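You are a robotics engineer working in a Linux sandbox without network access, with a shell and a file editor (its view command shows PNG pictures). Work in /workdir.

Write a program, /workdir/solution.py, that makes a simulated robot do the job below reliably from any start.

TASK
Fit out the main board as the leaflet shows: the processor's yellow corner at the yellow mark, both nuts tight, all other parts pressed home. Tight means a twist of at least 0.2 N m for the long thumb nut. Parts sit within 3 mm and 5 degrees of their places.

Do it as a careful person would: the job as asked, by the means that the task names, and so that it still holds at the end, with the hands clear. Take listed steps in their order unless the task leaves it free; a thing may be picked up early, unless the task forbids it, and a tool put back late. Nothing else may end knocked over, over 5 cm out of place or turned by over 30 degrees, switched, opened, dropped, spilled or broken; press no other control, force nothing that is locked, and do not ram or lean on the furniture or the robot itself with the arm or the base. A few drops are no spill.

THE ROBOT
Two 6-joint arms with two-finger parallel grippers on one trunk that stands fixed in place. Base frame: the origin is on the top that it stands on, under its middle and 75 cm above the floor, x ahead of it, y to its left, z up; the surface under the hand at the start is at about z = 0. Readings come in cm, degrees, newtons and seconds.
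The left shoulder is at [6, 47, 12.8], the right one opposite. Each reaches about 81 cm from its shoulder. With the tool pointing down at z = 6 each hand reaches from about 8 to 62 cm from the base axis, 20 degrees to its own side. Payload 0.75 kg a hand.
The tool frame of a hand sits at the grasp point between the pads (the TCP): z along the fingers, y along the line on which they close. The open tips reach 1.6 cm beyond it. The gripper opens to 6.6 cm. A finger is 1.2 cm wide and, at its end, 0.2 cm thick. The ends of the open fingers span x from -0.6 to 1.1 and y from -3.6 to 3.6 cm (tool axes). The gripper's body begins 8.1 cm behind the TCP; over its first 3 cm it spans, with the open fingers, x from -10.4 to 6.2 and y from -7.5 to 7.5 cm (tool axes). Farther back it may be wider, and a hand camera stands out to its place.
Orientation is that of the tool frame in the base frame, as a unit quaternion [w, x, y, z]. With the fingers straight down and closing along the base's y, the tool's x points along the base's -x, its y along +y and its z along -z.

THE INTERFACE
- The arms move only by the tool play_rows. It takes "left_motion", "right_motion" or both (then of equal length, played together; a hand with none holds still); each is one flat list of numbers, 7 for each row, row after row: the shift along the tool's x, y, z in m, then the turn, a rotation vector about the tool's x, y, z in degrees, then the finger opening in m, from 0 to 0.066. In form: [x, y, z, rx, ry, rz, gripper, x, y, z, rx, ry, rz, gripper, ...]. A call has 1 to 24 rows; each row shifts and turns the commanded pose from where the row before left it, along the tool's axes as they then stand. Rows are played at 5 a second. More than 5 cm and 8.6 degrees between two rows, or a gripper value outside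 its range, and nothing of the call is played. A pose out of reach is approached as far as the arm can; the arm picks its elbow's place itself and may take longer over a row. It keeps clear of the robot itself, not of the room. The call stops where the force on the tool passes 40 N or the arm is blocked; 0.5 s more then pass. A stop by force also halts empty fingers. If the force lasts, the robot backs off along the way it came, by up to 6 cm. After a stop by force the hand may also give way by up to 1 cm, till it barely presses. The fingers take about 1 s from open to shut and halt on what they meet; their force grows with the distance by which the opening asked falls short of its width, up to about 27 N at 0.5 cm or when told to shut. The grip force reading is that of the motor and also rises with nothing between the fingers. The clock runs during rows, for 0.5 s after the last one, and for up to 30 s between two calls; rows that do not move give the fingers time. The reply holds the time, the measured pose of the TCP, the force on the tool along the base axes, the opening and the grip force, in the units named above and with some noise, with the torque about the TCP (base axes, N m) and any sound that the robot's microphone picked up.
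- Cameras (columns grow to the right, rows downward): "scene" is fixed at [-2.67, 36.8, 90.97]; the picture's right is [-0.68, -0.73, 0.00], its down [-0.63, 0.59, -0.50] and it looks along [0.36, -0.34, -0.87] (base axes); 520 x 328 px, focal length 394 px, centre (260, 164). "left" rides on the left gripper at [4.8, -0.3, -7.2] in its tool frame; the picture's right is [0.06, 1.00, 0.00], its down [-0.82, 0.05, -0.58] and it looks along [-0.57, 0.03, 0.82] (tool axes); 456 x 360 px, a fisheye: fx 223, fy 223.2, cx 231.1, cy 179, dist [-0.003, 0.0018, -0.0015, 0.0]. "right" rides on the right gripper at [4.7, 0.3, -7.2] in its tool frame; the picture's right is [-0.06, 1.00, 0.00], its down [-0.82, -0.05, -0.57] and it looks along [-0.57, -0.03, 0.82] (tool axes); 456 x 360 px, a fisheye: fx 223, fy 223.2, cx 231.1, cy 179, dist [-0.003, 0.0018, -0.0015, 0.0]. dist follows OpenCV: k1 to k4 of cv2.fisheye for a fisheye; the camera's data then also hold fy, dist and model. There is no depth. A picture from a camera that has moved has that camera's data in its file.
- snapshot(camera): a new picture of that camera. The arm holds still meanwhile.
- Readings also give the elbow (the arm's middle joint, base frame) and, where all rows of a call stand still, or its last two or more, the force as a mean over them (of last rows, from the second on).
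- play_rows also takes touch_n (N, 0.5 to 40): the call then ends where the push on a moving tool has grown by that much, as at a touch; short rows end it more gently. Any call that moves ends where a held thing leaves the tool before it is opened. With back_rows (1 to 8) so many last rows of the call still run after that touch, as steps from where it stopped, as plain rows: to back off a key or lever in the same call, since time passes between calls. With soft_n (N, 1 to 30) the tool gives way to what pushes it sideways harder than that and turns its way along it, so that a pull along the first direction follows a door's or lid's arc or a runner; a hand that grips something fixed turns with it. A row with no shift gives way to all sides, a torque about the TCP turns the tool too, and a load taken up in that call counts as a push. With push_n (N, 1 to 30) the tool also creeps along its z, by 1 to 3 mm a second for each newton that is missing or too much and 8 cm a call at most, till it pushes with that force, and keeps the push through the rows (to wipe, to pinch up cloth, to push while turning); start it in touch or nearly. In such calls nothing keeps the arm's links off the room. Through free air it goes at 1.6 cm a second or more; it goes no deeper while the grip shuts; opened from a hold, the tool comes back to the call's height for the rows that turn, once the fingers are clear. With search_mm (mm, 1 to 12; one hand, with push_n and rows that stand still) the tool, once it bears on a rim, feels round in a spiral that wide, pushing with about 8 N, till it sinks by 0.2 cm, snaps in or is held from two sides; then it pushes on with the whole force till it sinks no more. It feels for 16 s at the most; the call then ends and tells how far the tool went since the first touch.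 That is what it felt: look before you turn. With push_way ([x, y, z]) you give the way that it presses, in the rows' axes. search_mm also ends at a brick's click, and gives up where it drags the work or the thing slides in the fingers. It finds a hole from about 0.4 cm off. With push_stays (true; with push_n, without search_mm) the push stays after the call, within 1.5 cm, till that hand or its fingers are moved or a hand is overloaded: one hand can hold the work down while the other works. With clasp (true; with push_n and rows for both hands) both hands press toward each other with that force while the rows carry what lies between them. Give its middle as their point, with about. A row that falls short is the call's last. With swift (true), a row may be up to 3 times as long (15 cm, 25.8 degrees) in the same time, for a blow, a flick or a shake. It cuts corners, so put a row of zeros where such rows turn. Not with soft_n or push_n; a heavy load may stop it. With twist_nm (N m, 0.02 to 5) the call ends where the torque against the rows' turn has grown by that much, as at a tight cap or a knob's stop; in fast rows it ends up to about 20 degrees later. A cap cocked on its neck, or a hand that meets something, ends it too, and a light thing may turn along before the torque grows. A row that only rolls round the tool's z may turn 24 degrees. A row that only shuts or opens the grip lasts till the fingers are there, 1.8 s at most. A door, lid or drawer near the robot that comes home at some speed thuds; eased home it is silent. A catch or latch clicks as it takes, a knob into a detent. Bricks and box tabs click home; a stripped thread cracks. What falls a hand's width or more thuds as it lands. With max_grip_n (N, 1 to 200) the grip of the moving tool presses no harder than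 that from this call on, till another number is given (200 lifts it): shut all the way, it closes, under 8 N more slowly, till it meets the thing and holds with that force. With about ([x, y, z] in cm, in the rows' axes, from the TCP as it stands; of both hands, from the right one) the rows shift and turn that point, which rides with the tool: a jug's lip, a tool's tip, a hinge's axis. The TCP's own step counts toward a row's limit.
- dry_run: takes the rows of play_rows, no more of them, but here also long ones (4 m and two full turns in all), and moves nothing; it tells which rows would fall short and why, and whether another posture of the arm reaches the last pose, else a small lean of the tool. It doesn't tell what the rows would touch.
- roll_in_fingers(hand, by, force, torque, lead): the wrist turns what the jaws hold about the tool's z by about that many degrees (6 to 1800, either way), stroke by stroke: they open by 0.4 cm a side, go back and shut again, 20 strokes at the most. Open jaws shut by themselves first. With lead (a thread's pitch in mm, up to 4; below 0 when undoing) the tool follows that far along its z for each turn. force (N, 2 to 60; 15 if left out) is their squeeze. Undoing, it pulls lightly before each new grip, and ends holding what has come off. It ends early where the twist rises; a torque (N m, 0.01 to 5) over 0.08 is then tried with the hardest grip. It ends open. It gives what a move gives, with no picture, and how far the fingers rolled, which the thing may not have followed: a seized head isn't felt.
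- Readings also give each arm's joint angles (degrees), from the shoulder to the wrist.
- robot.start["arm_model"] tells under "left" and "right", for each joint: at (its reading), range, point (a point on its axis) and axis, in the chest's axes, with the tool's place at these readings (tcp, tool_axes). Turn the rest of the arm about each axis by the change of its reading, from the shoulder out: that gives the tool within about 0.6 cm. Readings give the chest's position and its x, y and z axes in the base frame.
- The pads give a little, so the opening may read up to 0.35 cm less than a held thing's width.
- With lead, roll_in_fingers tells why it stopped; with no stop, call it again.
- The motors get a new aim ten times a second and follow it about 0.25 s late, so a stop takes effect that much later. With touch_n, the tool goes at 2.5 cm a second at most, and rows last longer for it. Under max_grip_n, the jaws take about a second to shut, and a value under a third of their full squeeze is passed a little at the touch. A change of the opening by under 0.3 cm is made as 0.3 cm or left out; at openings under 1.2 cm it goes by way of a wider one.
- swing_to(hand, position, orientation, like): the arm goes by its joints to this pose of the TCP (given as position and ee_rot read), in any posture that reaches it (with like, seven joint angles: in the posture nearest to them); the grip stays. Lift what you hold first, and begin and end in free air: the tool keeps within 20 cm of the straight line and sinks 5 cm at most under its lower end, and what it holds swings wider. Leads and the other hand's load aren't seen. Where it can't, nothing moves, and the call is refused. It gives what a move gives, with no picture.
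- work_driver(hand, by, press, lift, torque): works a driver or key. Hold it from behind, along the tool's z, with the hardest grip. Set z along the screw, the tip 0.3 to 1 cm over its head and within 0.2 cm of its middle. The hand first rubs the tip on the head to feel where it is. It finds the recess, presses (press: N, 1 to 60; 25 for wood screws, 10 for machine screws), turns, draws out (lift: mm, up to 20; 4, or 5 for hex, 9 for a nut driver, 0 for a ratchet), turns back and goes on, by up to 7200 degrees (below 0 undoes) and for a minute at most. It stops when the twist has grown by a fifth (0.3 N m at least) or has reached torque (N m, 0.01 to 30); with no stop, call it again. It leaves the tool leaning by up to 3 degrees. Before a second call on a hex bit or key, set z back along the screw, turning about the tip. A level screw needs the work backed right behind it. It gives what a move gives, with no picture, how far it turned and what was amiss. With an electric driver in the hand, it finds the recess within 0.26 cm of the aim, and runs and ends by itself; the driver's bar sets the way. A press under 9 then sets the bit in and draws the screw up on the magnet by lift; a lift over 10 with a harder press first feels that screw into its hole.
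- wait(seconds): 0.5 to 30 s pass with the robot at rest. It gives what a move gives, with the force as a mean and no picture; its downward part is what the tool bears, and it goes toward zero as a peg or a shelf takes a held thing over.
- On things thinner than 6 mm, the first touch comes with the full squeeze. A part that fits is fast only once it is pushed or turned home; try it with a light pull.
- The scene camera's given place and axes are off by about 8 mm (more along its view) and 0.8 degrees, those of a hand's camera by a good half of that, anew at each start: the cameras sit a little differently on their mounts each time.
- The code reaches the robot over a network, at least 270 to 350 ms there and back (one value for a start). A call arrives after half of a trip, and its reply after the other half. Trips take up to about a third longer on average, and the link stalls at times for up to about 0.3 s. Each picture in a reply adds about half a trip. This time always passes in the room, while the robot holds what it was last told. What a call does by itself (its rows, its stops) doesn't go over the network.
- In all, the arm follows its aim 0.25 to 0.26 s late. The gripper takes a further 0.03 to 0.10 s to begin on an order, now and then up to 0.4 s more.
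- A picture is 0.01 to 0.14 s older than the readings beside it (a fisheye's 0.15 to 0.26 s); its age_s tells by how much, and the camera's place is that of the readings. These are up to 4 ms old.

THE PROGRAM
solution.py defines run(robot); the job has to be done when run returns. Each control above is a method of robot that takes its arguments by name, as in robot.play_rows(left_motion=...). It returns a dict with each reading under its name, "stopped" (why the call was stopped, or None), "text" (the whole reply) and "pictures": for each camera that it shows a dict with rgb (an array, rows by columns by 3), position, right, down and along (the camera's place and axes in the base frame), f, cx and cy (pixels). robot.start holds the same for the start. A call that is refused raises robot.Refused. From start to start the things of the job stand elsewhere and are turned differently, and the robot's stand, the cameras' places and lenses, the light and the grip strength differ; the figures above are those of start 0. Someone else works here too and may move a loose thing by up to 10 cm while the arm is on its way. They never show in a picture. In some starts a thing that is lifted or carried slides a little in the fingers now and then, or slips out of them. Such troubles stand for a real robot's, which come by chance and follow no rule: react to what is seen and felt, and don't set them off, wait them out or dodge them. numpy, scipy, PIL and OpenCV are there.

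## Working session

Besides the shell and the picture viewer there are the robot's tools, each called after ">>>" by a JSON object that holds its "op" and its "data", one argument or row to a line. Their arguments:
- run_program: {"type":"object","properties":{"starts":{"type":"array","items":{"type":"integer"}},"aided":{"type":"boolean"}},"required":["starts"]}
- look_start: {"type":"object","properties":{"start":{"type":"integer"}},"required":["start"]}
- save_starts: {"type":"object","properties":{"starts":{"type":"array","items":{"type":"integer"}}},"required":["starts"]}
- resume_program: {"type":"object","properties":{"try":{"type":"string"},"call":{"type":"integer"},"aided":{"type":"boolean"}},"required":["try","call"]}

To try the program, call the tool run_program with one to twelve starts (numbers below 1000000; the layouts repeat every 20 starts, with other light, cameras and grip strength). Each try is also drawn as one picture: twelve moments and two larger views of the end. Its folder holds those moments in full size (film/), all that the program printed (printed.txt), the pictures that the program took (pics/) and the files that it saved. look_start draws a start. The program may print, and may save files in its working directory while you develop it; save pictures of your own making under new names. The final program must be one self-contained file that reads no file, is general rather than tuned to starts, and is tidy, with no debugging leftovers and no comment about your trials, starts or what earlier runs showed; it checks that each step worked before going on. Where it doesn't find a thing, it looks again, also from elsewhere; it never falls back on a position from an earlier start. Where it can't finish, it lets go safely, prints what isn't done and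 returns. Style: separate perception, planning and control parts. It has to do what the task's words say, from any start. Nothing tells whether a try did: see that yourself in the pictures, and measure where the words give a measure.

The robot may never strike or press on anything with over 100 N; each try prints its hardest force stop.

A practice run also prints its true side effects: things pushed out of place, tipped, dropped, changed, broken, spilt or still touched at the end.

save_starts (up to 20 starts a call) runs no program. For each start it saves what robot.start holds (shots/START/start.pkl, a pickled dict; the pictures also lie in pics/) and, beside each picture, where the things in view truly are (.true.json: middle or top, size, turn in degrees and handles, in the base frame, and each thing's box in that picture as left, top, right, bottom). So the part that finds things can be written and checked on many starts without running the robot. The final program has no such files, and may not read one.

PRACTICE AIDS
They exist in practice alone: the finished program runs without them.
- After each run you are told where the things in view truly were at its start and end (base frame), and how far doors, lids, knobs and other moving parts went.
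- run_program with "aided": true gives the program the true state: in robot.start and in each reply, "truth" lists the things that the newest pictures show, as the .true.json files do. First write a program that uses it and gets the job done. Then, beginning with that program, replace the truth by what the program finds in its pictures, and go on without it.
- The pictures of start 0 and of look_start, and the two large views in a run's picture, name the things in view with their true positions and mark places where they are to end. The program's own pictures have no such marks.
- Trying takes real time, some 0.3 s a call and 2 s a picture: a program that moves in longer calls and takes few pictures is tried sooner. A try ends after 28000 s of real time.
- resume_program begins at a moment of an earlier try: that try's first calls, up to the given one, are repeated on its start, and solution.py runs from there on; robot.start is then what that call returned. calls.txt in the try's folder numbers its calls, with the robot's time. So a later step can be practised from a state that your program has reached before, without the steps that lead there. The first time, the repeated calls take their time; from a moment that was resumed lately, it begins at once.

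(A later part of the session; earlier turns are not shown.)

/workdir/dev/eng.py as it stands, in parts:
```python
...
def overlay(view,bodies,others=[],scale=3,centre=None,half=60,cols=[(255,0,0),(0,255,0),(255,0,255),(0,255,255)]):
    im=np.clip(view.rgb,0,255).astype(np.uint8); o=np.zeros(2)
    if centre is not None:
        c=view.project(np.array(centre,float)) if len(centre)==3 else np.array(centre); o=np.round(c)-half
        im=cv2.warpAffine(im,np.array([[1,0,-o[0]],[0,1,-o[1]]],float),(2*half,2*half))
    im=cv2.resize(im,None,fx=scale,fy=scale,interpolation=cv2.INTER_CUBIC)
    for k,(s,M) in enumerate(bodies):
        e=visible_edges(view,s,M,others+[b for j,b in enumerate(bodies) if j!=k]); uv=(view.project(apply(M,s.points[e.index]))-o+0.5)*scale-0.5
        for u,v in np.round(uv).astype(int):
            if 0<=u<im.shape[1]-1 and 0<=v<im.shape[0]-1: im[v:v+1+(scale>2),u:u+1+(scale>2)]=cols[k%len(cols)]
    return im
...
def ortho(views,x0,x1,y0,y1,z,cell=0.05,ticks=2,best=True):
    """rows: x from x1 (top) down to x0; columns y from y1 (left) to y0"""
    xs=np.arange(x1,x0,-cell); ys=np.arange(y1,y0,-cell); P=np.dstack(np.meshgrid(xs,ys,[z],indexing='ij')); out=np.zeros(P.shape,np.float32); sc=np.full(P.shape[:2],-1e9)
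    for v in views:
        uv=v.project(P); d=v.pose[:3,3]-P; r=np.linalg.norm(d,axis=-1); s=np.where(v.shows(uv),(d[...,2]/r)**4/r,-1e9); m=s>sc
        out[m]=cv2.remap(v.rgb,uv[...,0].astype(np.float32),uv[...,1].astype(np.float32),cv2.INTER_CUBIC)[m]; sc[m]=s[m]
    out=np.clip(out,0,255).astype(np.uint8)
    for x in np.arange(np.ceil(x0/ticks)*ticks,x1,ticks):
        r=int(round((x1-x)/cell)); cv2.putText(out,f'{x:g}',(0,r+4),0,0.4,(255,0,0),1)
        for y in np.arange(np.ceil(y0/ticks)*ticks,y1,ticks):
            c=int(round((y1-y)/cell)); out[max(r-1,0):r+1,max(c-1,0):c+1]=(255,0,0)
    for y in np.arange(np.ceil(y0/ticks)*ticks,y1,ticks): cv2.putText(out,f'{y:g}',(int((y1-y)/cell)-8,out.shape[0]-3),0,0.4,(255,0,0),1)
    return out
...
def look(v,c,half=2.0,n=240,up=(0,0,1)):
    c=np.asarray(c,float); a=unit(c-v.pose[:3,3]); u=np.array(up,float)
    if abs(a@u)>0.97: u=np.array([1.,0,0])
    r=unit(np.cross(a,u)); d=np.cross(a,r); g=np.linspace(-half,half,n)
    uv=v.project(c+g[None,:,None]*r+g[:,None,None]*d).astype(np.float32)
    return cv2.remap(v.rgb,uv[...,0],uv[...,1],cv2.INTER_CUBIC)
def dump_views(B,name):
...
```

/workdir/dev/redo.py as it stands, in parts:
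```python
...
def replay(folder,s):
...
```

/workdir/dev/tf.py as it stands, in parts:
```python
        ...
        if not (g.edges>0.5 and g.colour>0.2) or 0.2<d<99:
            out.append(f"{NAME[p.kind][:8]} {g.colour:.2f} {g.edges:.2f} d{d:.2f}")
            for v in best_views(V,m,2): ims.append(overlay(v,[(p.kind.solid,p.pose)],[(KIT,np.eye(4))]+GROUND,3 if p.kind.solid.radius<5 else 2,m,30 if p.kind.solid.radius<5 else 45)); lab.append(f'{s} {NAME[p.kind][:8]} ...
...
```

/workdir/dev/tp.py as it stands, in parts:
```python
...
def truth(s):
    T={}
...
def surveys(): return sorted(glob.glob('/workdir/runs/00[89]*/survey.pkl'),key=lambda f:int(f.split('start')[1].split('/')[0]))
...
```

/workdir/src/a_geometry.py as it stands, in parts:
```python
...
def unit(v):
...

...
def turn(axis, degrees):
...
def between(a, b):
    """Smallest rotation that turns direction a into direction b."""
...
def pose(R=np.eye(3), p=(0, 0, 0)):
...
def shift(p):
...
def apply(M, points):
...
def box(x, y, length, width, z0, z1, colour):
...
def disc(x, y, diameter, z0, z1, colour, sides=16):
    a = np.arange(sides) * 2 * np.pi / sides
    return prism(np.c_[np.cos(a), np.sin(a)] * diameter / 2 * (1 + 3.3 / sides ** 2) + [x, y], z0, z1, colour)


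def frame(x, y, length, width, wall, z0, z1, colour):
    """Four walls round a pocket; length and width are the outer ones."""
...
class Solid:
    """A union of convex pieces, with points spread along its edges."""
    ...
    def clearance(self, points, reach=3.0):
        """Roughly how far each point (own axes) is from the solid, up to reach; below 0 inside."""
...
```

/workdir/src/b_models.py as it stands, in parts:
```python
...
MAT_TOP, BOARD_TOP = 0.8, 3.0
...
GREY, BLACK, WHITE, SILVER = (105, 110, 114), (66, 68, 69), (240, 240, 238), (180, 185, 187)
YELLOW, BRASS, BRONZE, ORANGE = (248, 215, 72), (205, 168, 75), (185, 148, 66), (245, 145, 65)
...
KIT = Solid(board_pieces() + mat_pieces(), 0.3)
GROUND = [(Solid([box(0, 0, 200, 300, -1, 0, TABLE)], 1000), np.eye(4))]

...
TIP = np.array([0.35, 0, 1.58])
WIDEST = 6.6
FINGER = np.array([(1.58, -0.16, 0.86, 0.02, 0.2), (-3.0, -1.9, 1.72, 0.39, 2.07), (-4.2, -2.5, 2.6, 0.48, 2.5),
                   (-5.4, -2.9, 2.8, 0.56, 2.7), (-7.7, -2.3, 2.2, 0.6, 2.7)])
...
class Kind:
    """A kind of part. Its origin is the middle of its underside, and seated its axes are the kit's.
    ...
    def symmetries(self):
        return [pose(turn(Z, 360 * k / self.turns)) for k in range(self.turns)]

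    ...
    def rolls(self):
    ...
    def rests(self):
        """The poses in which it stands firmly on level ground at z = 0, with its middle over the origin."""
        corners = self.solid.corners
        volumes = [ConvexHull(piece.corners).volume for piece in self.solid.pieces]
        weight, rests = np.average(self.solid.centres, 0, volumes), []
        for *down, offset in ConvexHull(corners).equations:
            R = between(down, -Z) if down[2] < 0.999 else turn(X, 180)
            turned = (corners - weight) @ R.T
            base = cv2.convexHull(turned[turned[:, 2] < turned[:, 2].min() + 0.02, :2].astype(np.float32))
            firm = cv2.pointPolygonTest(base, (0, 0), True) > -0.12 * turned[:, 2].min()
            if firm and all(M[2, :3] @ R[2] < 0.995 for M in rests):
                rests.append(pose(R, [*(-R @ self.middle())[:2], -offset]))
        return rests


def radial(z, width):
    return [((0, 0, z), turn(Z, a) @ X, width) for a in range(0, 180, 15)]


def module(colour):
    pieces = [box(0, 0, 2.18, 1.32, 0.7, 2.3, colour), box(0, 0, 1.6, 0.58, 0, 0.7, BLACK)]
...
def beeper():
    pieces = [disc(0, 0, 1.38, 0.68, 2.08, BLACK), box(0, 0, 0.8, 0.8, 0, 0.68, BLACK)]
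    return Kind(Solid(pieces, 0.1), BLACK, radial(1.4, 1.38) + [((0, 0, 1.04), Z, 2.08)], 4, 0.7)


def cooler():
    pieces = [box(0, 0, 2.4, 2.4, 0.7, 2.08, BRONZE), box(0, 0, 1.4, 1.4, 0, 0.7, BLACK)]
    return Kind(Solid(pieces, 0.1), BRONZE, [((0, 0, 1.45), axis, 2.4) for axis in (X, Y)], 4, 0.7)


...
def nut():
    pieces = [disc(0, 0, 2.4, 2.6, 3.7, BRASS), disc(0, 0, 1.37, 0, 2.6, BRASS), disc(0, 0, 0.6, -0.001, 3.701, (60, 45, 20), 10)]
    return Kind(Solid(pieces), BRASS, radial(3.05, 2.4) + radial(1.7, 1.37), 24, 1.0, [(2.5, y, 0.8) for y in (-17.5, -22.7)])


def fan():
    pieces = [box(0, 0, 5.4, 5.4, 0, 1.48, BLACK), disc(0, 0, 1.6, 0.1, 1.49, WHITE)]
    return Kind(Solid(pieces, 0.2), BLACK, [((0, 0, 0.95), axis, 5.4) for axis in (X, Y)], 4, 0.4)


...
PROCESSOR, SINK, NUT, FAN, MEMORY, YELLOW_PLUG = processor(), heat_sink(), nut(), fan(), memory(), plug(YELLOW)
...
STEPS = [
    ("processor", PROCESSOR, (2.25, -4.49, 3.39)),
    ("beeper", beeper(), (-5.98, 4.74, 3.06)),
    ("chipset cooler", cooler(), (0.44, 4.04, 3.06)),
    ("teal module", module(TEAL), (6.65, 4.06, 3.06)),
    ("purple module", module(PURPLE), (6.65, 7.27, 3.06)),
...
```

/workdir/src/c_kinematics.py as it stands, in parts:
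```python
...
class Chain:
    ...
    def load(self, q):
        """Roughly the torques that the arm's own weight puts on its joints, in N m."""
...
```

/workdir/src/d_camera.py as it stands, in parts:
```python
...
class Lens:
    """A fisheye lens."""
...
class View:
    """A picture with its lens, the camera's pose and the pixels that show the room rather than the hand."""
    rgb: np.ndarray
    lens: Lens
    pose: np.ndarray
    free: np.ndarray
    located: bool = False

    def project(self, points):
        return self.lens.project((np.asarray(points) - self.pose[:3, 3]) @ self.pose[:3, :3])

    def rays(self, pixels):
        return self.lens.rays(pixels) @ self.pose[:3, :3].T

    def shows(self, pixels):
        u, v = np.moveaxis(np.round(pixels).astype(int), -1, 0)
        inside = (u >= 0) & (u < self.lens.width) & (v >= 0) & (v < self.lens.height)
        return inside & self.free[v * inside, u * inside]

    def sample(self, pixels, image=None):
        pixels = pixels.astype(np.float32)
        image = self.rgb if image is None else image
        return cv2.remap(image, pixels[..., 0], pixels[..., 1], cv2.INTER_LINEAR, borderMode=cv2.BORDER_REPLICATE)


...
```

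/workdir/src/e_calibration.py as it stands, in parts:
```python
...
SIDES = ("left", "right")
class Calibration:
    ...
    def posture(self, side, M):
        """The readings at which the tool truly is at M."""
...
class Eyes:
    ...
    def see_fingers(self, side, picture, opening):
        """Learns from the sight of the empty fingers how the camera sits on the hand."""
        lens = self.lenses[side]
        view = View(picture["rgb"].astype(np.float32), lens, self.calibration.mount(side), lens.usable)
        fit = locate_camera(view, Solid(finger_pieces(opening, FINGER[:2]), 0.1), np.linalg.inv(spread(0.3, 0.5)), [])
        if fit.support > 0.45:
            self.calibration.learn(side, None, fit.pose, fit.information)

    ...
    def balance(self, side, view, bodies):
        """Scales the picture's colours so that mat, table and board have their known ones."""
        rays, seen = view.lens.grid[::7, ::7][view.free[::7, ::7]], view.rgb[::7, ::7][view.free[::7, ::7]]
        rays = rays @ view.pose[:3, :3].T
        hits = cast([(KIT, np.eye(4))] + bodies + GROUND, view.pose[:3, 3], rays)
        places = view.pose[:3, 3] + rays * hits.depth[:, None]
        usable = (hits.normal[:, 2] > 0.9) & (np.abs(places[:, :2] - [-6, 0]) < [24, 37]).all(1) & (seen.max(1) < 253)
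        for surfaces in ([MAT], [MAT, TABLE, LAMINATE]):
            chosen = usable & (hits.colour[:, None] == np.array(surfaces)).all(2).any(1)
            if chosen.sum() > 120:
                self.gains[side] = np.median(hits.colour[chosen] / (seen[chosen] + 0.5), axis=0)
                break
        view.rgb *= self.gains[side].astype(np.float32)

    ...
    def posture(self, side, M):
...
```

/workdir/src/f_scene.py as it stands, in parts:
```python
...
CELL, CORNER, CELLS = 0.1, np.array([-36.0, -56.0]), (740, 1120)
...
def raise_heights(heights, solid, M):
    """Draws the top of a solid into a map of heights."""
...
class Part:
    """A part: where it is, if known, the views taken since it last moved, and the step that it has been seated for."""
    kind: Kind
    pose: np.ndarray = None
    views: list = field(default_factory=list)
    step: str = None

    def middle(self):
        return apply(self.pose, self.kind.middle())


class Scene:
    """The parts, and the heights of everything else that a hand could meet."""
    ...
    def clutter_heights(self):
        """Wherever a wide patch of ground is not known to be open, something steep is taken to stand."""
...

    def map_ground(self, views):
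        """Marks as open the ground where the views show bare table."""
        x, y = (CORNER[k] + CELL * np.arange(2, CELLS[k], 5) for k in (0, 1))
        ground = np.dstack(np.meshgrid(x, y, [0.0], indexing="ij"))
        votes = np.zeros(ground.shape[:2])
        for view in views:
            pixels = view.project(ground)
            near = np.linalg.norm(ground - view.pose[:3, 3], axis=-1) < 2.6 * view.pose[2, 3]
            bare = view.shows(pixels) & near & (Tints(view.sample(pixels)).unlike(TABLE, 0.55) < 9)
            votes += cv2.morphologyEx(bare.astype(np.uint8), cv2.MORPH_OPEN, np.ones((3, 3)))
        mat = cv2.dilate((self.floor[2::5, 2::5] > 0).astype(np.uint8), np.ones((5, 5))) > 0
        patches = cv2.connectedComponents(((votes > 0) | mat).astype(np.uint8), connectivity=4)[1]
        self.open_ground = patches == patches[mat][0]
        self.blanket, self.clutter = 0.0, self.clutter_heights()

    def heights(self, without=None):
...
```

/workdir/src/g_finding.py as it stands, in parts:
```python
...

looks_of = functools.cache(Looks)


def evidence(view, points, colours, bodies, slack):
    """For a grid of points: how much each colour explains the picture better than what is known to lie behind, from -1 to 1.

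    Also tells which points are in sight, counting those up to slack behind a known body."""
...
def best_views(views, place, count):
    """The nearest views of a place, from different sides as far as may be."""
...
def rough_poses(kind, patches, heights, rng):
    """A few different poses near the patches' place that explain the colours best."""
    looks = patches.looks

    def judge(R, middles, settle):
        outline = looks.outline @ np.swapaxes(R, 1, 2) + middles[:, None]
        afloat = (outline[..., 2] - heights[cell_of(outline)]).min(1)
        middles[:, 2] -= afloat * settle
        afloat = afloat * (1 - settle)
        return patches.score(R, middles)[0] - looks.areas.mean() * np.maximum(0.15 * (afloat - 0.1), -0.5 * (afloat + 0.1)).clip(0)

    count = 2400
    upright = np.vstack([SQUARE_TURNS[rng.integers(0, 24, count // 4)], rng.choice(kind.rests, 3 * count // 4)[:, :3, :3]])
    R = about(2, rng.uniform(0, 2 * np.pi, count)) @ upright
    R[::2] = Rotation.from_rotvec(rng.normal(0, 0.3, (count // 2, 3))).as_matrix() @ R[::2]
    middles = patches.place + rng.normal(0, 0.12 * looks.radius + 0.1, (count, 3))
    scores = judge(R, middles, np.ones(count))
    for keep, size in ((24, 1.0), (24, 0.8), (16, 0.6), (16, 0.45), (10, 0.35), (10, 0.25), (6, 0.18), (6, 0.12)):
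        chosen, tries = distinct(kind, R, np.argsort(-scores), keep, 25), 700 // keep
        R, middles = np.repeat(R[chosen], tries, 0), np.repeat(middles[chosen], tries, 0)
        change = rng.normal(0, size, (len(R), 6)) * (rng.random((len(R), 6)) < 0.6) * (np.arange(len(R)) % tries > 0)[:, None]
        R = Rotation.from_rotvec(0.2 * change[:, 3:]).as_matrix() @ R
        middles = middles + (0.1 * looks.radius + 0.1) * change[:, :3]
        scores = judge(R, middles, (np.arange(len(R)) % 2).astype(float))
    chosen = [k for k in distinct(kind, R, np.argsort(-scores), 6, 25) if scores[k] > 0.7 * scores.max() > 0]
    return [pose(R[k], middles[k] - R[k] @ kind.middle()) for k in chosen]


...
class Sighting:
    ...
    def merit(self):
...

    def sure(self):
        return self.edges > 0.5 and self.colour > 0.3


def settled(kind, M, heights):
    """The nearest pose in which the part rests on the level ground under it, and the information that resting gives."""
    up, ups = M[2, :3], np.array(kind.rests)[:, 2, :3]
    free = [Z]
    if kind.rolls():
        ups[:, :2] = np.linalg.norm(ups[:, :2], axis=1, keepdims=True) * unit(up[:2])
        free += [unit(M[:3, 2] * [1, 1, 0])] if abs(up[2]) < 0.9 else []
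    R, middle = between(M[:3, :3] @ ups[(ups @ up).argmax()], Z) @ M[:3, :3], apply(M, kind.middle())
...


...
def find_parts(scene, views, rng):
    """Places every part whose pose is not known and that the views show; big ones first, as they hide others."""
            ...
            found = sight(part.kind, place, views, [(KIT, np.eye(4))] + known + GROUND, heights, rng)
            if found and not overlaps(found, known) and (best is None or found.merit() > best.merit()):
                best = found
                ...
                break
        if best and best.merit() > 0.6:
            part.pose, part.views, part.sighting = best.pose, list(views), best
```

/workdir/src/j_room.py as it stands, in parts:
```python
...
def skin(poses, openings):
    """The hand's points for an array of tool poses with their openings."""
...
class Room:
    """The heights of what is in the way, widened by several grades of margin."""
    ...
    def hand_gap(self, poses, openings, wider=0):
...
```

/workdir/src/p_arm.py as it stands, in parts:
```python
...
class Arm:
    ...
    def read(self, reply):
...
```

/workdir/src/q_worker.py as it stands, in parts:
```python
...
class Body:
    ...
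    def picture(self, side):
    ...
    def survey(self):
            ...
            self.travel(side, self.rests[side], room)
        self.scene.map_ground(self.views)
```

```bash
cd /workdir/src; cat > /workdir/dev/ed.py <<'EOF'
def sub(f,a,b):
    f='/workdir/src/'+f if not f.startswith('/') else f
    s=open(f).read(); assert s.count(a)>=1,(f,a); open(f,'w').write(s.replace(a,b))
EOF
PYTHONPATH=/workdir/dev python3 - <<'EOF'
from ed import sub
sub('a_geometry.py','a = np.arange(sides) * 2 * np.pi / sides','a = (np.arange(sides) + 0.5) * 2 * np.pi / sides')
sub('b_models.py','''def radial(z, width):
    return [((0, 0, z), turn(Z, a) @ X, width) for a in range(0, 180, 15)]


''','')
sub('b_models.py','''    pieces = [disc(0, 0, 1.38, 0.68, 2.08, BLACK), box(0, 0, 0.8, 0.8, 0, 0.68, BLACK)]
    return Kind(Solid(pieces, 0.1), BLACK, radial(1.4, 1.38) + [((0, 0, 1.04), Z, 2.08)], 4, 0.7)''',
'''    pieces = [disc(0, 0, 1.38, 0.68, 2.08, BLACK, 24), box(0, 0, 0.8, 0.8, 0, 0.68, BLACK)]
    return Kind(Solid(pieces, 0.1), BLACK, [((0, 0, 1.45), turn(Z, a) @ X, 1.38) for a in range(0, 90, 15)], 4, 0.7)''')
sub('b_models.py','[((0, 0, 1.45), axis, 2.4) for axis in (X, Y)], 4, 0.7)','[((0, 0, 1.4), X, 2.4), ((0, 0, 1.04), Z, 2.08)], 4, 0.7)')
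sub('b_models.py','[((0, 0, 0.95), axis, 5.4) for axis in (X, Y)], 4, 0.4)','[((0, 0, 0.85), X, 5.4)], 4, 0.4)')
sub('b_models.py','disc(0, 0, 2.4, 2.6, 3.7, BRASS), disc(0, 0, 1.37, 0, 2.6, BRASS)','disc(0, 0, 2.4, 2.6, 3.7, BRASS, 24), disc(0, 0, 1.37, 0, 2.6, BRASS, 24)')
sub('b_models.py','radial(3.05, 2.4) + radial(1.7, 1.37), 24','[((0, 0, 3.15), X, 2.4), ((0, 0, 1.5), X, 1.37)], 24')
sub('b_models.py','''        """The poses in which it stands firmly on level ground at z = 0, with its middle over the origin."""
        corners = self.solid.corners
        volumes = [ConvexHull(piece.corners).volume for piece in self.solid.pieces]
        weight, rests = np.average(self.solid.centres, 0, volumes), []
        for *down, offset in ConvexHull(corners).equations:
            R = between(down, -Z) if down[2] < 0.999 else turn(X, 180)
            turned = (corners - weight) @ R.T
            base = cv2.convexHull(turned[turned[:, 2] < turned[:, 2].min() + 0.02, :2].astype(np.float32))
            firm = cv2.pointPolygonTest(base, (0, 0), True) > -0.12 * turned[:, 2].min()
            if firm and all(M[2, :3] @ R[2] < 0.995 for M in rests):
                rests.append(pose(R, [*(-R @ self.middle())[:2], -offset]))
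        return rests
''','''        """The poses in which it stands firmly on level ground at z = 0, with its middle over the origin."""
        rests = []
        for *down, offset in ConvexHull(self.solid.corners).equations:
            R = between(down, -Z) if down[2] < 0.999 else turn(X, 180)
            if all(M[2, :3] @ S[:3, :3] @ R[2] < 0.995 for M in rests for S in self.symmetries()) and self.firmness(R) > 0.11:
                rests.append(pose(R, [*(-R @ self.middle())[:2], -offset]))
        return rests

    def firmness(self, R):
        """The slope at which it tips over when it stands turned by R."""
        volumes = [ConvexHull(piece.corners).volume for piece in self.solid.pieces]
        corners = (self.solid.corners - np.average(self.solid.centres, 0, volumes)) @ R.T
        base = cv2.convexHull(corners[corners[:, 2] < corners[:, 2].min() + 0.02, :2].astype(np.float32))
        return cv2.pointPolygonTest(base, (0, 0), True) / -corners[:, 2].min()
''')
sub('b_models.py','''        return [pose(turn(Z, 360 * k / self.turns)) for k in range(self.turns)]''','''        return np.array([pose(turn(Z, 360 * k / self.turns)) for k in range(self.turns)])''')
sub('g_finding.py','''    up, ups = M[2, :3], np.array(kind.rests)[:, 2, :3]''','''    up, ups = M[2, :3], all_rests(kind)[:, 2]''')
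sub('g_finding.py','''rng.choice(kind.rests, 3 * count // 4)[:, :3, :3]])''','''rng.choice(all_rests(kind), 3 * count // 4)])''')
sub('g_finding.py','''looks_of = functools.cache(Looks)
''','''looks_of = functools.cache(Looks)


def all_rests(kind):
    return (np.array(kind.rests)[:, None] @ kind.symmetries()).reshape(-1, 4, 4)[:, :3, :3]
''')
sub('g_finding.py','''    def sure(self):
        return self.edges > 0.5 and self.colour > 0.3
''','''    def trust(self):
        """Like merit, but for telling the part from other things of its colour."""
        return self.edges + min(self.colour, 0.25)

    def sure(self):
        return self.trust() > 0.72 and self.colour > 0.1
''')
sub('g_finding.py','(best is None or found.merit() > best.merit())','(best is None or found.trust() > best.trust())')
sub('g_finding.py','''        if best and best.merit() > 0.6:
            part.pose, part.views, part.sighting = best.pose, list(views), best''','''        if best and best.trust() > 0.55 and best.colour > 0.05:
            part.pose, part.views, part.sure = best.pose, best_views(views, apply(best.pose, part.kind.middle()), 4), best.sure()
            part.sighting = best''')
sub('f_scene.py','''    step: str = None
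''','''    sure: bool = False
    step: str = None
''')
sub('d_camera.py','''    located: bool = False
''','''    located: bool = False
    gain: np.ndarray = field(default_factory=lambda: np.ones(3, np.float32))
''')
sub('d_camera.py','''        return cv2.remap(image, pixels[..., 0], pixels[..., 1], cv2.INTER_LINEAR, borderMode=cv2.BORDER_REPLICATE)''',
'''        return self.gain * cv2.remap(image, pixels[..., 0], pixels[..., 1], cv2.INTER_LINEAR, borderMode=cv2.BORDER_REPLICATE)''')
sub('e_calibration.py','picture["rgb"].astype(np.float32)','np.array(picture["rgb"], np.uint8)')
sub('e_calibration.py','view.rgb *= self.gains[side].astype(np.float32)','view.gain = self.gains[side].astype(np.float32)')
sub('f_scene.py','''    def map_ground(self, views):
        """Marks as open the ground where the views show bare table."""''','''    def map_ground(self, views, base):
        """Marks as open the ground where the views show bare table; the robot's base stands at the given pose."""''')
sub('f_scene.py','''        self.blanket, self.clutter = 0.0, self.clutter_heights()
''','''        self.blanket, self.clutter = 0.0, raise_heights(self.clutter_heights(), STANDS, base)
''')
sub('b_models.py','''GROUND = [''','''STANDS = Solid([disc(3, 0, 15, 0, 8, BLACK), disc(3, 0, 7, 0, 60, BLACK)] + [disc(6, y, 20, 0, 16, BLACK) for y in (-47, 47)], 100)
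GROUND = [''')
sub('q_worker.py','self.scene.map_ground(self.views)','self.scene.map_ground(self.views, self.eyes.calibration.base())')
sub('/workdir/dev/eng.py','im=np.clip(view.rgb,0,255).astype(np.uint8); o=np.zeros(2)','im=np.clip(view.rgb*view.gain,0,255).astype(np.uint8); o=np.zeros(2)')
sub('/workdir/dev/eng.py','out[m]=cv2.remap(v.rgb,','out[m]=v.gain*cv2.remap(v.rgb,')
sub('/workdir/dev/eng.py','return cv2.remap(v.rgb,uv','return v.gain*cv2.remap(v.rgb,uv')
EOF
cat > k_grasps.py <<'EOF'
# ======================================================================================
# Planning: ways to hold a part
# ======================================================================================

LEEWAY = 0.8
NEAR_TIPS = HAND_GRADES <= 3
PAD = np.array([(x, 0, TIP[2] - back) for x in np.linspace(-0.05, 0.75, 5) for back in np.arange(0.05, 1.5, 0.15)])


@dataclass
class Grasps:
    """Poses of the tool in a part's frame, with the widths between the fingers and what each grasp costs."""
    poses: np.ndarray
    widths: np.ndarray
    costs: np.ndarray

    def __len__(self):
        return len(self.widths)

    def __getitem__(self, index):
        return Grasps(self.poses[index], self.widths[index], self.costs[index])

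    def openings(self):
        return np.minimum(self.widths + LEEWAY, WIDEST)

    def turned(self, symmetries):
        """These grasps for each of the part's symmetries, one after the other."""
        count = len(symmetries)
        return Grasps((symmetries[:, None] @ self.poses).reshape(-1, 4, 4), np.tile(self.widths, count), np.tile(self.costs, count))


def clearances(solid, points):
    return solid.clearance(points.reshape(-1, 3)).reshape(points.shape[:-1])


def pad_contact(solid, poses, widths):
    """The share of the worse pad that lies on the part."""
    pads = PAD + np.multiply.outer(np.outer(widths / 2 - 0.1, [-1, 1]), Y)[:, :, None]
    points = np.einsum("nij,nspj->nspi", poses[:, :3, :3], pads) + poses[:, None, None, :3, 3]
    return (clearances(solid, points) < 0.03).mean(2).min(1)


@functools.cache
def grasps_of(kind):
    rows = []
    for (middle, axis, width), sign, degrees, bite in itertools.product(kind.grips, (-1, 1), range(0, 360, 15), (0, 0.25, 0.55, 0.9)):
        along = turn(axis, degrees) @ (Y if abs(axis[2]) > 0.9 else -Z)
        R = np.c_[np.cross(sign * axis, along), sign * axis, along]
        rows.append((pose(R, middle + bite * along - R @ TIP), width))
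    poses, widths = (np.array(column) for column in zip(*rows))
    contact = pad_contact(kind.solid, poses, widths)
    free = (clearances(kind.solid, skin(poses, widths + 0.2)) - 0.6 * (HAND_GRADES == 5)).min(1) > 0.07
    costs = 0.25 / (contact + 0.1)
    if kind.rolls() and kind.turns < 12:
        sight = unit(TIP - CAMERA_PLACE) @ np.swapaxes(poses[:, :3, :3], 1, 2)
        costs += 1.5 * (sight[:, 2] < -0.7) * (poses[:, 2, 2] > -0.95)
    return Grasps(poses, widths, costs)[free & (contact > 0.07)]


def slips_off(kind, grasps, ways):
    """Whether the opened fingers come off the part without touching it, along the given ways in its frame."""
    points = skin(grasps.poses, grasps.openings())[:, NEAR_TIPS]
    ways = np.broadcast_to(ways, (len(grasps), 3))[:, None]
    return np.min([clearances(kind.solid, points + d * ways).min(1) for d in (0.25, 0.5, 0.8, 1.2, 1.8, 2.6)], axis=0) > 0.12


def hand_balls(grasps):
    """Middles of balls that cover the hand, in the part's frame, and their radii."""
    rows = []
    for back in (0.35, 1.1, 2.0, 3.1, 4.5, 6.2, 8.2):
        x0, x1, y0, y1 = (np.interp(back, TIP[2] - FINGER[:, 0], FINGER[:, k]) for k in range(1, 5))
        rows += [((x0 + x1) / 2, s * (y0 + y1) / 2, TIP[2] - back, s, 0.55 * (x1 - x0)) for s in (-1, 1)]
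    rows += [(0, y, -9, 0, 3.4) for y in (-5.5, 0, 5.5)] + [(0, 0, z, 0, 4.5) for z in (-14, -20)]
    rows = np.array(rows + [(5.3, 0, -8.5, 0, 2), (-9, 0, -12, 0, 3.6), (-5.5, 0, -12.5, 0, 3)], np.float32)
    local = rows[:, :3] + np.outer(grasps.widths / 2 + 0.4, rows[:, 3])[..., None] * Y
    return (local @ np.swapaxes(grasps.poses[:, :3, :3], 1, 2) + grasps.poses[:, None, :3, 3]).astype(np.float32), rows[:, 4]


def hands_gap(first, second):
    """How far apart two hands stay, for pairs of grasps on one part."""
    (a, radii), (b, _) = hand_balls(first), hand_balls(second)
    squares = (a ** 2).sum(2)[:, :, None] + (b ** 2).sum(2)[:, None] - 2 * a @ np.swapaxes(b, 1, 2)
    return (np.sqrt(np.maximum(squares, 0)) - 1.1 * (radii[:, None] + radii)).min((1, 2))
EOF
cat > l_plan.py <<'EOF'
# ======================================================================================
# Planning: from where a part lies to its seat
# ======================================================================================


def other(side):
    return SIDES[1 - SIDES.index(side)]


def free_spots(room, radius):
    """Level, open places to set a part down on: the best one of each of a few zones."""
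    heights, step = room.levels[0, ::5, ::5], 5 * CELL
    x, y = np.meshgrid(*(CORNER[k] + step * np.arange(heights.shape[k]) for k in (0, 1)), indexing="ij")

    def highest(image, reach):
        return cv2.dilate(image, cv2.getStructuringElement(cv2.MORPH_ELLIPSE, (2 * round(reach / step) + 1,) * 2))

    tops = room.levels[3, ::5, ::5]
    level = (highest(tops, radius + 0.5) + highest(-heights, radius + 1.0) < 0.05) & (heights < MAT_TOP + 0.05)
    crowd = sum(np.clip(highest(tops, reach) - heights - 0.5 * (reach - 2), 0, 3) / reach for reach in (2.5, 4, 6, 9))
    spots = []
    for x0, y0 in ((-20, 0), (-17, 20), (-17, -20), (2, 24), (2, -24)):
        score = np.where(level, crowd + 0.04 * np.hypot(x - x0, y - y0), np.inf)
        best = np.unravel_index(score.argmin(), score.shape)
        spots += [np.array([x[best], y[best], heights[best]])] if score[best] < 2 else []
    return spots


@dataclass
class Move:
    """What to do next: the action, the pose of the part for it, and the hand and grasp that take it there or over."""
    cost: float
    action: str
    site: np.ndarray
    side: str
    grasp: Grasps


class Planner:
    """Finds the cheapest way to a part's seat: straight there, or with changes of grasp on the table or between the hands."""

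    STAGING, HANDOVER = 2.0, 3.0

    def __init__(self, eyes, scene, part, seat, whim):
        """whim gives random extra costs, so that a new attempt need not repeat a failed one."""
        self.eyes, self.kind, self.room = eyes, part.kind, Room(scene, part)
        self.seat, self.symmetries, self.grasps = seat, part.kind.symmetries(), grasps_of(part.kind)
        self.own = {side: self.grasps.costs + whim(len(self.grasps)) for side in SIDES}
        self.values = {side: self.own[side] + self.seat_costs(side, self.grasps).min(0) for side in SIDES}
        self.stages, self.takers = [], None

    def site_costs(self, side, sites, grasps):
        """What it costs to grip or let go at sites that are tilted alike, by site, symmetry and grasp."""
        turned, up, chain = grasps.turned(self.symmetries), sites[0][2, :3], self.eyes.calibration.chains[side]
        costs = np.full((len(sites), len(turned)), np.inf)
        usable = np.flatnonzero((turned.poses[:, :3, 2] @ up < -0.45) & (np.abs(turned.poses[:, :3, 1] @ up) < 0.72))
        usable = usable[slips_off(self.kind, turned[usable], up)] if len(usable) else usable
        tools = np.asarray(sites)[:, None] @ turned.poses[usable]
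        margin = np.minimum(*(chain.margin(self.eyes.posture(side, shift(height * Z) @ tools)) for height in (0, 3)))
        i, j = np.nonzero(margin > 1)
        gap = self.room.hand_gap(tools[i, j], turned.openings()[usable[j]])
        i, j, gap = i[gap > 0], j[gap > 0], gap[gap > 0]
        gap = np.minimum(gap, self.room.hand_gap(tools[i, j], turned.widths[usable[j]]))
        cramped = self.room.hand_gap(tools[i, j], turned.openings()[usable[j]], 1) < 0
        lean = np.arccos(-tools[i, j, 2, 2].clip(-1, 1)) ** 2 + 4 * tools[i, j, 2, 1] ** 2
        cost = 1.5 * np.exp(-margin[i, j] / 7) + 0.8 * (1 - gap / 0.2).clip(0) + 0.7 * cramped + 0.4 * lean
        costs[i, usable[j]] = np.where(gap > 0, cost, np.inf)
        return costs.reshape(len(sites), len(self.symmetries), len(grasps))

    def seat_costs(self, side, grasps):
        """What it costs to put the part in, by symmetry and grasp. Pressing does the last of the way."""
        lean = np.degrees(np.arccos(-grasps.poses[:, 2, 2].clip(-1, 1)))
        tips = grasps.poses[:, :3, :3] @ TIP + grasps.poses[:, :3, 3]
        costs = 1.0 * (lean / 45) ** 2 + 0.3 * np.linalg.norm(tips[:, :2], axis=1) + 4 * grasps.poses[:, 2, 1] ** 2
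        if self.kind is NUT:
            costs = np.where((lean < 8) & (grasps.widths > 2), costs, np.inf)
        deep, shallow = (self.site_costs(side, [shift(lift * Z) @ self.seat], grasps)[0] for lift in (0.0, 0.25))
        return costs + np.minimum(deep, shallow + 0.4)

    def meetings(self, side, givers):
        """Costs and poses of the part for handing it over in the air, by giver and taker."""
        takers, first = self.takers, SIDES.index(side)
        cosine = givers.poses[:, :3, 2] @ takers.poses[:, :3, 2].T
        costs, sites = np.full(cosine.shape, np.inf), np.zeros(cosine.shape + (4, 4), np.float32)
        i, j = np.nonzero((cosine < 0.3) & (cosine > -0.6))
        gap = np.concatenate([hands_gap(givers[i[k:k + 2000]], takers[j[k:k + 2000]]) for k in range(0, len(i), 2000)] + [[]])
        i, j, gap = i[gap > 0.1], j[gap > 0.1], gap[gap > 0.1]
        a, b = givers.poses[i, :3, 2], takers.poses[j, :3, 2]
        up, left = -unit(a + b), unit(b - a) * (1 - 2 * first)
        axes = np.stack([np.cross(left, up), left, up], 1)
        for pitch, roll in itertools.product((0, -25), (0, -18, 18)):
            M = np.tile(np.eye(4), (len(i), 1, 1))
            M[:, :3, :3] = turn(Y, pitch) @ turn(X, roll) @ axes
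            M[:, :3, 3] = np.array([28, 0, 19]) - M[:, :3, :3] @ self.kind.middle()
            M = self.eyes.calibration.base() @ M
            margin = np.minimum(*(self.eyes.calibration.chains[s].margin(self.eyes.posture(s, M @ G))
                                  for s, G in ((side, givers.poses[i]), (other(side), takers.poses[j]))))
            cost = np.where(margin > 10, self.HANDOVER + 3 * np.exp(-margin / 10) + (1 - gap / 0.8).clip(0), np.inf)
            better = cost < costs[i, j]
            costs[i[better], j[better]], sites[i[better], j[better]] = cost[better], M[better]
        return costs, sites

    def widen(self):
        """Takes changes of grasp into the reckoning."""
        kind, grasps = self.kind, self.grasps
        spots = free_spots(self.room, np.linalg.norm(kind.solid.high - kind.middle()))
        for rest in kind.rests if spots else []:
            sites = np.array([shift(spot) @ pose(turn(Z, yaw)) @ rest for spot in spots for yaw in range(0, 360, 45)])
            self.stages.append((sites, self.STAGING + (0.15 / kind.firmness(rest[:3, :3])) ** 2 * (not kind.rolls()), None))
        tables = [{side: self.site_costs(side, sites, grasps).min(1) for side in SIDES} for sites, _, _ in self.stages]
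        square = np.abs(grasps.poses[:, :3, 2]).max(1) > 0.99
        self.taking = np.flatnonzero(square & slips_off(kind, grasps, -grasps.poses[:, :3, 2]) & (grasps.costs < 1.5))
        some = self.symmetries[::max(1, kind.turns // 4)]
        self.takers, self.taking = grasps[self.taking].turned(some), np.tile(self.taking, len(some))
        pairs = {side: self.meetings(side, grasps)[0] for side in SIDES}
        for _ in range(3):
            self.stages = [(sites, cost, np.min([(table[s] + self.values[s]).min(1) for s in SIDES], axis=0))
                           for (sites, cost, _), table in zip(self.stages, tables)]
            for side in SIDES:
                ways = [(table[side] + onward[:, None]).min(0) + cost for (_, cost, onward), table in zip(self.stages, tables)]
                ways.append((pairs[side] + self.values[other(side)][self.taking]).min(1, initial=np.inf))
                self.values[side] = np.minimum(self.values[side], self.own[side] + np.min(ways, axis=0))

    def best(self, moves, good):
        """The cheapest of the moves that a function lists, looking at changes of grasp only if none is good."""
        move = min(moves(), key=lambda m: m.cost)
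        if move.cost > good and self.takers is None:
            self.widen()
            move = min(moves(), key=lambda m: m.cost)
        return move if np.isfinite(move.cost) else None

    def pick(self, site):
        """How to take up the part where it lies."""
        tables = {side: self.site_costs(side, [site], self.grasps)[0] for side in SIDES}

        def moves():
            for side in SIDES:
                total = tables[side] + self.values[side]
                s, g = np.unravel_index(total.argmin(), total.shape)
                yield Move(total[s, g], "pick", site @ self.symmetries[s], side, self.grasps[[g]])

        return self.best(moves, 5.0)

    def onward(self, side, grasp):
        """What to do with the part when it is held so."""
        def moves():
            costs = self.seat_costs(side, grasp)[:, 0]
            yield Move(costs.min(), "seat", self.seat @ self.symmetries[costs.argmin()], side, grasp)
            for sites, cost, values in self.stages:
                total = self.site_costs(side, sites, grasp)[..., 0] + values[:, None] + cost
                k, s = np.unravel_index(total.argmin(), total.shape)
                yield Move(total[k, s], "stage", sites[k] @ self.symmetries[s], side, grasp)
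            if self.takers is not None and len(self.takers):
                costs, sites = self.meetings(side, grasp)
                total = costs[0] + self.values[other(side)][self.taking]
                k = total.argmin()
                yield Move(total[k], "hand over", sites[0, k].astype(float), other(side), self.takers[[k]])

        return self.best(moves, 4.5)
EOF
PYTHONPATH=/workdir/dev python3 - <<'EOF'
from ed import sub
sub('b_models.py','''WIDEST = 6.6
''','''CAMERA_PLACE = np.array([4.8, 0, -7.2])
WIDEST = 6.6
''')
EOF
cd ../dev; cat > st.py <<'EOF'
"""pickling of program state, kinds by reference"""
from tp import *
import copyreg,eng
KINDS=[k for _,k,_ in STEPS]
def kind_at(i): return KINDS[i]
copyreg.pickle(Kind,lambda k:(kind_at,(KINDS.index(k),)))
def lens_of(f,c,k,shape): return Lens(dict(f=f[0],fy=f[1],cx=c[0],cy=c[1],dist=k[:-1][::-1],rgb=np.zeros(shape)))
copyreg.pickle(Lens,lambda L:(lens_of,(L.f,L.c,L.k,(L.height,L.width))))
EOF
cat > mk.py <<'EOF'
# survey states for offline tests
from st import *
from redo import replay
for f in surveys():
    s=int(f.split('start')[1].split('/')[0])
    if s==17 or str(s) not in sys.argv[1:]: continue
    B=replay(os.path.dirname(f),s); S=Scene(); S.map_ground(B.views,B.eyes.calibration.base()); t=time.time(); find_parts(S,B.views,np.random.default_rng(0)); T=truth(s); out=[]
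    for p in S.parts:
        if p.pose is None: out.append(NAME[p.kind]+' MISSING'); continue
        m=p.middle(); g=p.sighting; d=min([np.linalg.norm(m-c) for kk,c,_ in T if kk is p.kind]+[99])
        if not g.sure() or 0.2<d<99: out.append(f"{NAME[p.kind][:8]} {g.colour:.2f} {g.edges:.2f} d{d:.2f}")
    print(s,round(time.time()-t),' | '.join(out))
    pickle.dump((B.eyes,S,B.views),open(f'/workdir/dev/sv{s}.pkl','wb'))
EOF
python3 mk.py 0 1 3 4 7 & python3 mk.py 9 12 14 18; wait; rm -f /workdir/runs/00[89]*/xx; python3 - <<'EOF'
from tp import *
for k,n in NAME.items(): print(n,len(grasps_of(k)),[(r[2,:3].round(2).tolist(),round(k.firmness(r[:3,:3]),2)) for r in k.rests][:5],len(k.rests))
EOF
```

```text
9 9 
12 11 
14 12 beeper 0.29 0.50 d0.34
18 9 
0 12 teal mod 0.61 0.42 d0.12
1 12 chipset  0.61 0.49 d0.23 | memory m 0.39 0.78 d0.21
3 13 
4 12 chipset  0.61 0.46 d0.14
7 12 teal mod 0.61 0.46 d0.11
processor 384 [([0.0, 0.0, -1.0], np.float64(5.47)), ([0.0, 0.0, 1.0], np.float64(7.9))] 2
beeper 1152 [([-0.71, -0.71, 0.0], np.float64(0.13)), ([0.0, 0.0, 1.0], np.float64(0.33)), ([-0.5, 0.87, 0.0], np.float64(0.13)), ([-0.87, 0.5, 0.0], np.float64(0.13)), ([0.26, 0.97, 0.0], np.float64(0.13))] 8
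chipset cooler 384 [([0.0, 1.0, 0.0], np.float64(0.45)), ([0.0, 0.81, 0.58], np.float64(0.2)), ([0.0, 0.0, -1.0], np.float64(1.42)), ([0.0, 0.0, 1.0], np.float64(0.57))] 4
teal module 576 [([0.0, 1.0, 0.0], np.float64(1.0)), ([-1.0, 0.0, 0.0], np.float64(0.6)), ([0.0, 0.0, -1.0], np.float64(0.7)), ([0.0, 0.0, 1.0], np.float64(0.21))] 4
purple module 576 [([0.0, 1.0, 0.0], np.float64(1.0)), ([-1.0, 0.0, 0.0], np.float64(0.6)), ([0.0, 0.0, -1.0], np.float64(0.7)), ([0.0, 0.0, 1.0], np.float64(0.21))] 4
orange module 576 [([0.0, 1.0, 0.0], np.float64(1.0)), ([-1.0, 0.0, 0.0], np.float64(0.6)), ([0.0, 0.0, -1.0], np.float64(0.7)), ([0.0, 0.0, 1.0], np.float64(0.21))] 4
white plug 576 [([0.0, 1.0, 0.0], np.float64(0.66)), ([-1.0, 0.0, 0.0], np.float64(1.5)), ([0.0, 0.0, -1.0], np.float64(0.43)), ([0.0, 0.0, 1.0], np.float64(0.13))] 4
yellow plug 576 [([0.0, 1.0, 0.0], np.float64(0.66)), ([-1.0, 0.0, 0.0], np.float64(1.5)), ([0.0, 0.0, -1.0], np.float64(0.43)), ([0.0, 0.0, 1.0], np.float64(0.13))] 4
heat sink 312 [([1.0, 0.0, 0.0], np.float64(0.42)), ([0.0, 0.0, -1.0], np.float64(1.76)), ([0.0, 0.0, 1.0], np.float64(2.4))] 3
nut 298 [([0.0, 0.0, -1.0], np.float64(0.85)), ([-0.0, -0.0, 1.0], np.float64(0.3)), ([-0.98, 0.0, 0.19], np.float64(0.13))] 3
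fan 192 [([0.0, 0.0, -1.0], np.float64(3.62)), ([0.0, 0.0, 1.0], np.float64(3.63)), ([1.0, 0.0, 0.0], np.float64(0.27))] 3
memory module 1078 [([-1.0, 0.0, 0.01], np.float64(1.84)), ([1.0, 0.0, 0.01], np.float64(1.84)), ([0.0, 0.0, -1.0], np.float64(0.27))] 3
red card 1244 [([0.0, 0.0, -1.0], np.float64(0.12)), ([0.15, 0.99, 0.0], np.float64(0.51)), ([0.0, -1.0, 0.07], np.float64(2.11)), ([-1.0, 0.0, 0.0], np.float64(0.16))] 4
green card 1244 [([0.0, 0.0, -1.0], np.float64(0.12)), ([0.15, 0.99, 0.0], np.float64(0.51)), ([0.0, -1.0, 0.07], np.float64(2.11)), ([-1.0, 0.0, 0.0], np.float64(0.16))] 4
```

```bash
cd /workdir/dev; cat > tpl.py <<'EOF'
from st import *
def desc(m):
    T=m.site@m.grasp.poses[0]; return f"{m.action[:5]} {m.side[0]} w{m.grasp.widths[0]:.1f} t{np.degrees(np.arccos(-T[2,2])):.0f} c{m.cost:.1f}"+(f" @{m.site[0,3]:.0f},{m.site[1,3]:.0f} up{m.site[2,:3].round(1).tolist()}" if m.action=='stage' else '')
for s in sys.argv[1:]:
    E,S,V=pickle.load(open(f'sv{s}.pkl','rb')); print('START',s)
    for (n,k,seat),p in zip(STEPS,S.parts):
        t=time.time(); out=[]; m0=p.middle(); up=p.pose[2,:3]
        P=Planner(E,S,p,shift(seat),np.zeros); m=P.pick(p.pose)
        for _ in range(8):
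            if m is None: out.append('NONE'); break
            out.append(desc(m))
            if m.action=='seat': break
            m=P.pick(m.site) if m.action=='stage' else P.onward(m.side,m.grasp)
        p.pose=shift(seat); print(f'  {n[-13:]:13} ({m0[0]:.0f},{m0[1]:.0f}) z{up[2]:.1f} {time.time()-t:.0f}s',' > '.join(out))
EOF
python3 tpl.py 0 > /tmp/a.txt 2>&1 & python3 tpl.py 3 > /tmp/b.txt 2>&1; wait; cat /tmp/a.txt /tmp/b.txt
```

```text
START 0
  processor     (-4,-20) z1.0 0s pick r w3.8 t0 c1.7 > seat r w3.8 t0 c0.9
  beeper        (-3,17) z0.0 4s pick l w1.4 t31 c3.8 > seat l w1.4 t60 c2.4
  hipset cooler (17,8) z1.0 0s pick l w2.4 t16 c0.5 > seat l w2.4 t15 c0.2
  teal module   (16,17) z0.4 3s pick l w2.2 t6 c4.5 > stage l w2.2 t15 c3.6 @-14,20 up[0.0, -1.0, 0.0] > pick l w2.2 t60 c1.5 > seat l w2.2 t30 c0.6
  purple module (10,24) z0.0 3s pick l w2.2 t0 c3.9 > stage l w2.2 t0 c3.6 @-14,20 up[0.0, 1.0, 0.0] > pick l w2.2 t60 c1.5 > seat l w2.2 t30 c0.6
  orange module (-3,30) z0.0 3s pick l w2.2 t30 c4.2 > stage l w2.2 t30 c3.7 @-14,20 up[0.0, -1.0, 0.0] > pick l w2.2 t60 c1.5 > seat l w2.2 t30 c0.6
  white plug    (-19,28) z0.0 3s pick l w3.0 t30 c5.1 > stage l w3.0 t30 c4.2 @-9,22 up[-1.0, 0.0, 0.0] > pick l w1.7 t45 c2.0 > seat l w1.7 t45 c1.4
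  t yellow plug (-22,11) z0.0 0s pick l w1.7 t45 c2.2 > seat l w1.7 t45 c1.3
  d yellow plug (-15,2) z0.0 0s pick l w1.7 t30 c2.8 > seat l w1.7 t60 c2.2
  heat sink     (10,-25) z1.0 1s pick r w6.0 t0 c0.4 > seat r w6.0 t0 c0.1
  first nut     (3,-23) z1.0 25s pick r w2.4 t15 c2.7 > stage r w2.4 t15 c2.4 @-21,8 up[-0.0, 0.0, 1.0] > pick l w2.4 t0 c0.3 > seat l w2.4 t0 c0.1
  second nut    (5,-16) z0.2 24s pick r w2.4 t34 c3.0 > stage r w2.4 t45 c2.5 @1,-27 up[-0.0, -0.0, 1.0] > pick r w2.4 t0 c0.3 > seat r w2.4 t0 c0.0
  fan           (7,-36) z1.0 1s pick r w5.4 t15 c0.6 > seat r w5.4 t15 c0.1
  memory module (-10,-25) z1.0 1s pick r w0.7 t1 c0.2 > seat r w0.7 t0 c0.0
  memory module (-14,-25) z1.0 0s pick r w0.7 t3 c0.3 > seat r w0.7 t0 c0.0
  red card      (3,24) z0.1 6s pick l w1.8 t3 c6.7 > stage l w1.8 t4 c6.3 @-25,12 up[0.0, -1.0, 0.1] > pick r w1.8 t11 c4.3 > hand  l w0.8 t37 c3.9 > seat l w0.8 t0 c0.4
  green card    (12,30) z0.2 6s pick l w5.4 t31 c6.0 > stage l w5.4 t45 c4.7 @-20,20 up[-1.0, 0.0, 0.0] > pick l w0.8 t60 c1.5 > seat l w0.8 t30 c0.6
START 3
  processor     (-4,-19) z1.0 0s pick r w3.8 t1 c1.7 > seat r w3.8 t0 c0.9
  beeper        (13,-2) z-0.0 19s pick l w1.4 t31 c5.0 > stage l w1.4 t30 c4.2 @-14,21 up[1.0, -0.3, 0.0] > pick l w1.4 t45 c2.1 > seat l w1.4 t45 c1.3
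  hipset cooler (18,16) z0.0 3s pick l w2.4 t0 c3.7 > stage l w2.4 t36 c3.3 @-15,18 up[0.0, 0.8, 0.6] > pick l w2.4 t39 c0.6 > seat l w2.4 t15 c0.2
  teal module   (17,-1) z-0.0 0s pick l w2.2 t30 c4.5 > seat l w2.2 t60 c2.3
  purple module (-1,28) z0.0 3s pick l w2.2 t1 c3.9 > stage l w2.2 t0 c3.5 @-14,21 up[0.0, -1.0, 0.0] > pick l w2.2 t60 c1.5 > seat l w2.2 t30 c0.6
  orange module (10,24) z0.0 0s pick l w2.2 t30 c2.9 > seat l w2.2 t60 c2.3
  white plug    (-14,11) z0.0 0s pick l w1.7 t45 c2.1 > seat l w1.7 t45 c1.4
  t yellow plug (-17,28) z0.0 0s pick l w1.7 t30 c2.8 > seat l w1.7 t60 c2.3
  d yellow plug (-16,-2) z0.0 0s pick r w1.7 t30 c2.8 > seat r w1.7 t60 c2.3
  heat sink     (16,-30) z1.0 1s pick r w6.0 t11 c0.4 > seat r w6.0 t15 c0.2
  first nut     (7,-17) z0.2 24s pick r w2.4 t20 c3.3 > stage r w2.4 t60 c2.9 @-21,7 up[0.0, -0.0, 1.0] > pick l w2.4 t0 c0.4 > seat l w2.4 t0 c0.1
  second nut    (6,-21) z0.2 23s pick r w2.4 t35 c3.0 > stage r w2.4 t45 c2.5 @0,-27 up[0.0, -0.0, 1.0] > pick r w2.4 t0 c0.3 > seat r w2.4 t0 c0.0
  fan           (1,-36) z1.0 0s pick r w5.4 t15 c0.6 > seat r w5.4 t15 c0.1
  memory module (-10,-25) z1.0 0s pick r w0.7 t1 c0.3 > seat r w0.7 t0 c0.0
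  memory module (-14,-25) z1.0 0s pick r w0.7 t1 c0.2 > seat r w0.7 t0 c0.0
  red card      (16,31) z-0.1 6s pick l w1.8 t4 c6.7 > stage l w1.8 t4 c6.3 @-25,11 up[0.0, -1.0, 0.1] > pick r w1.8 t11 c4.3 > hand  l w0.8 t37 c3.9 > seat l w0.8 t0 c0.4
  green card    (7,33) z1.0 1s pick l w0.8 t0 c0.4 > seat l w0.8 t0 c0.0
```

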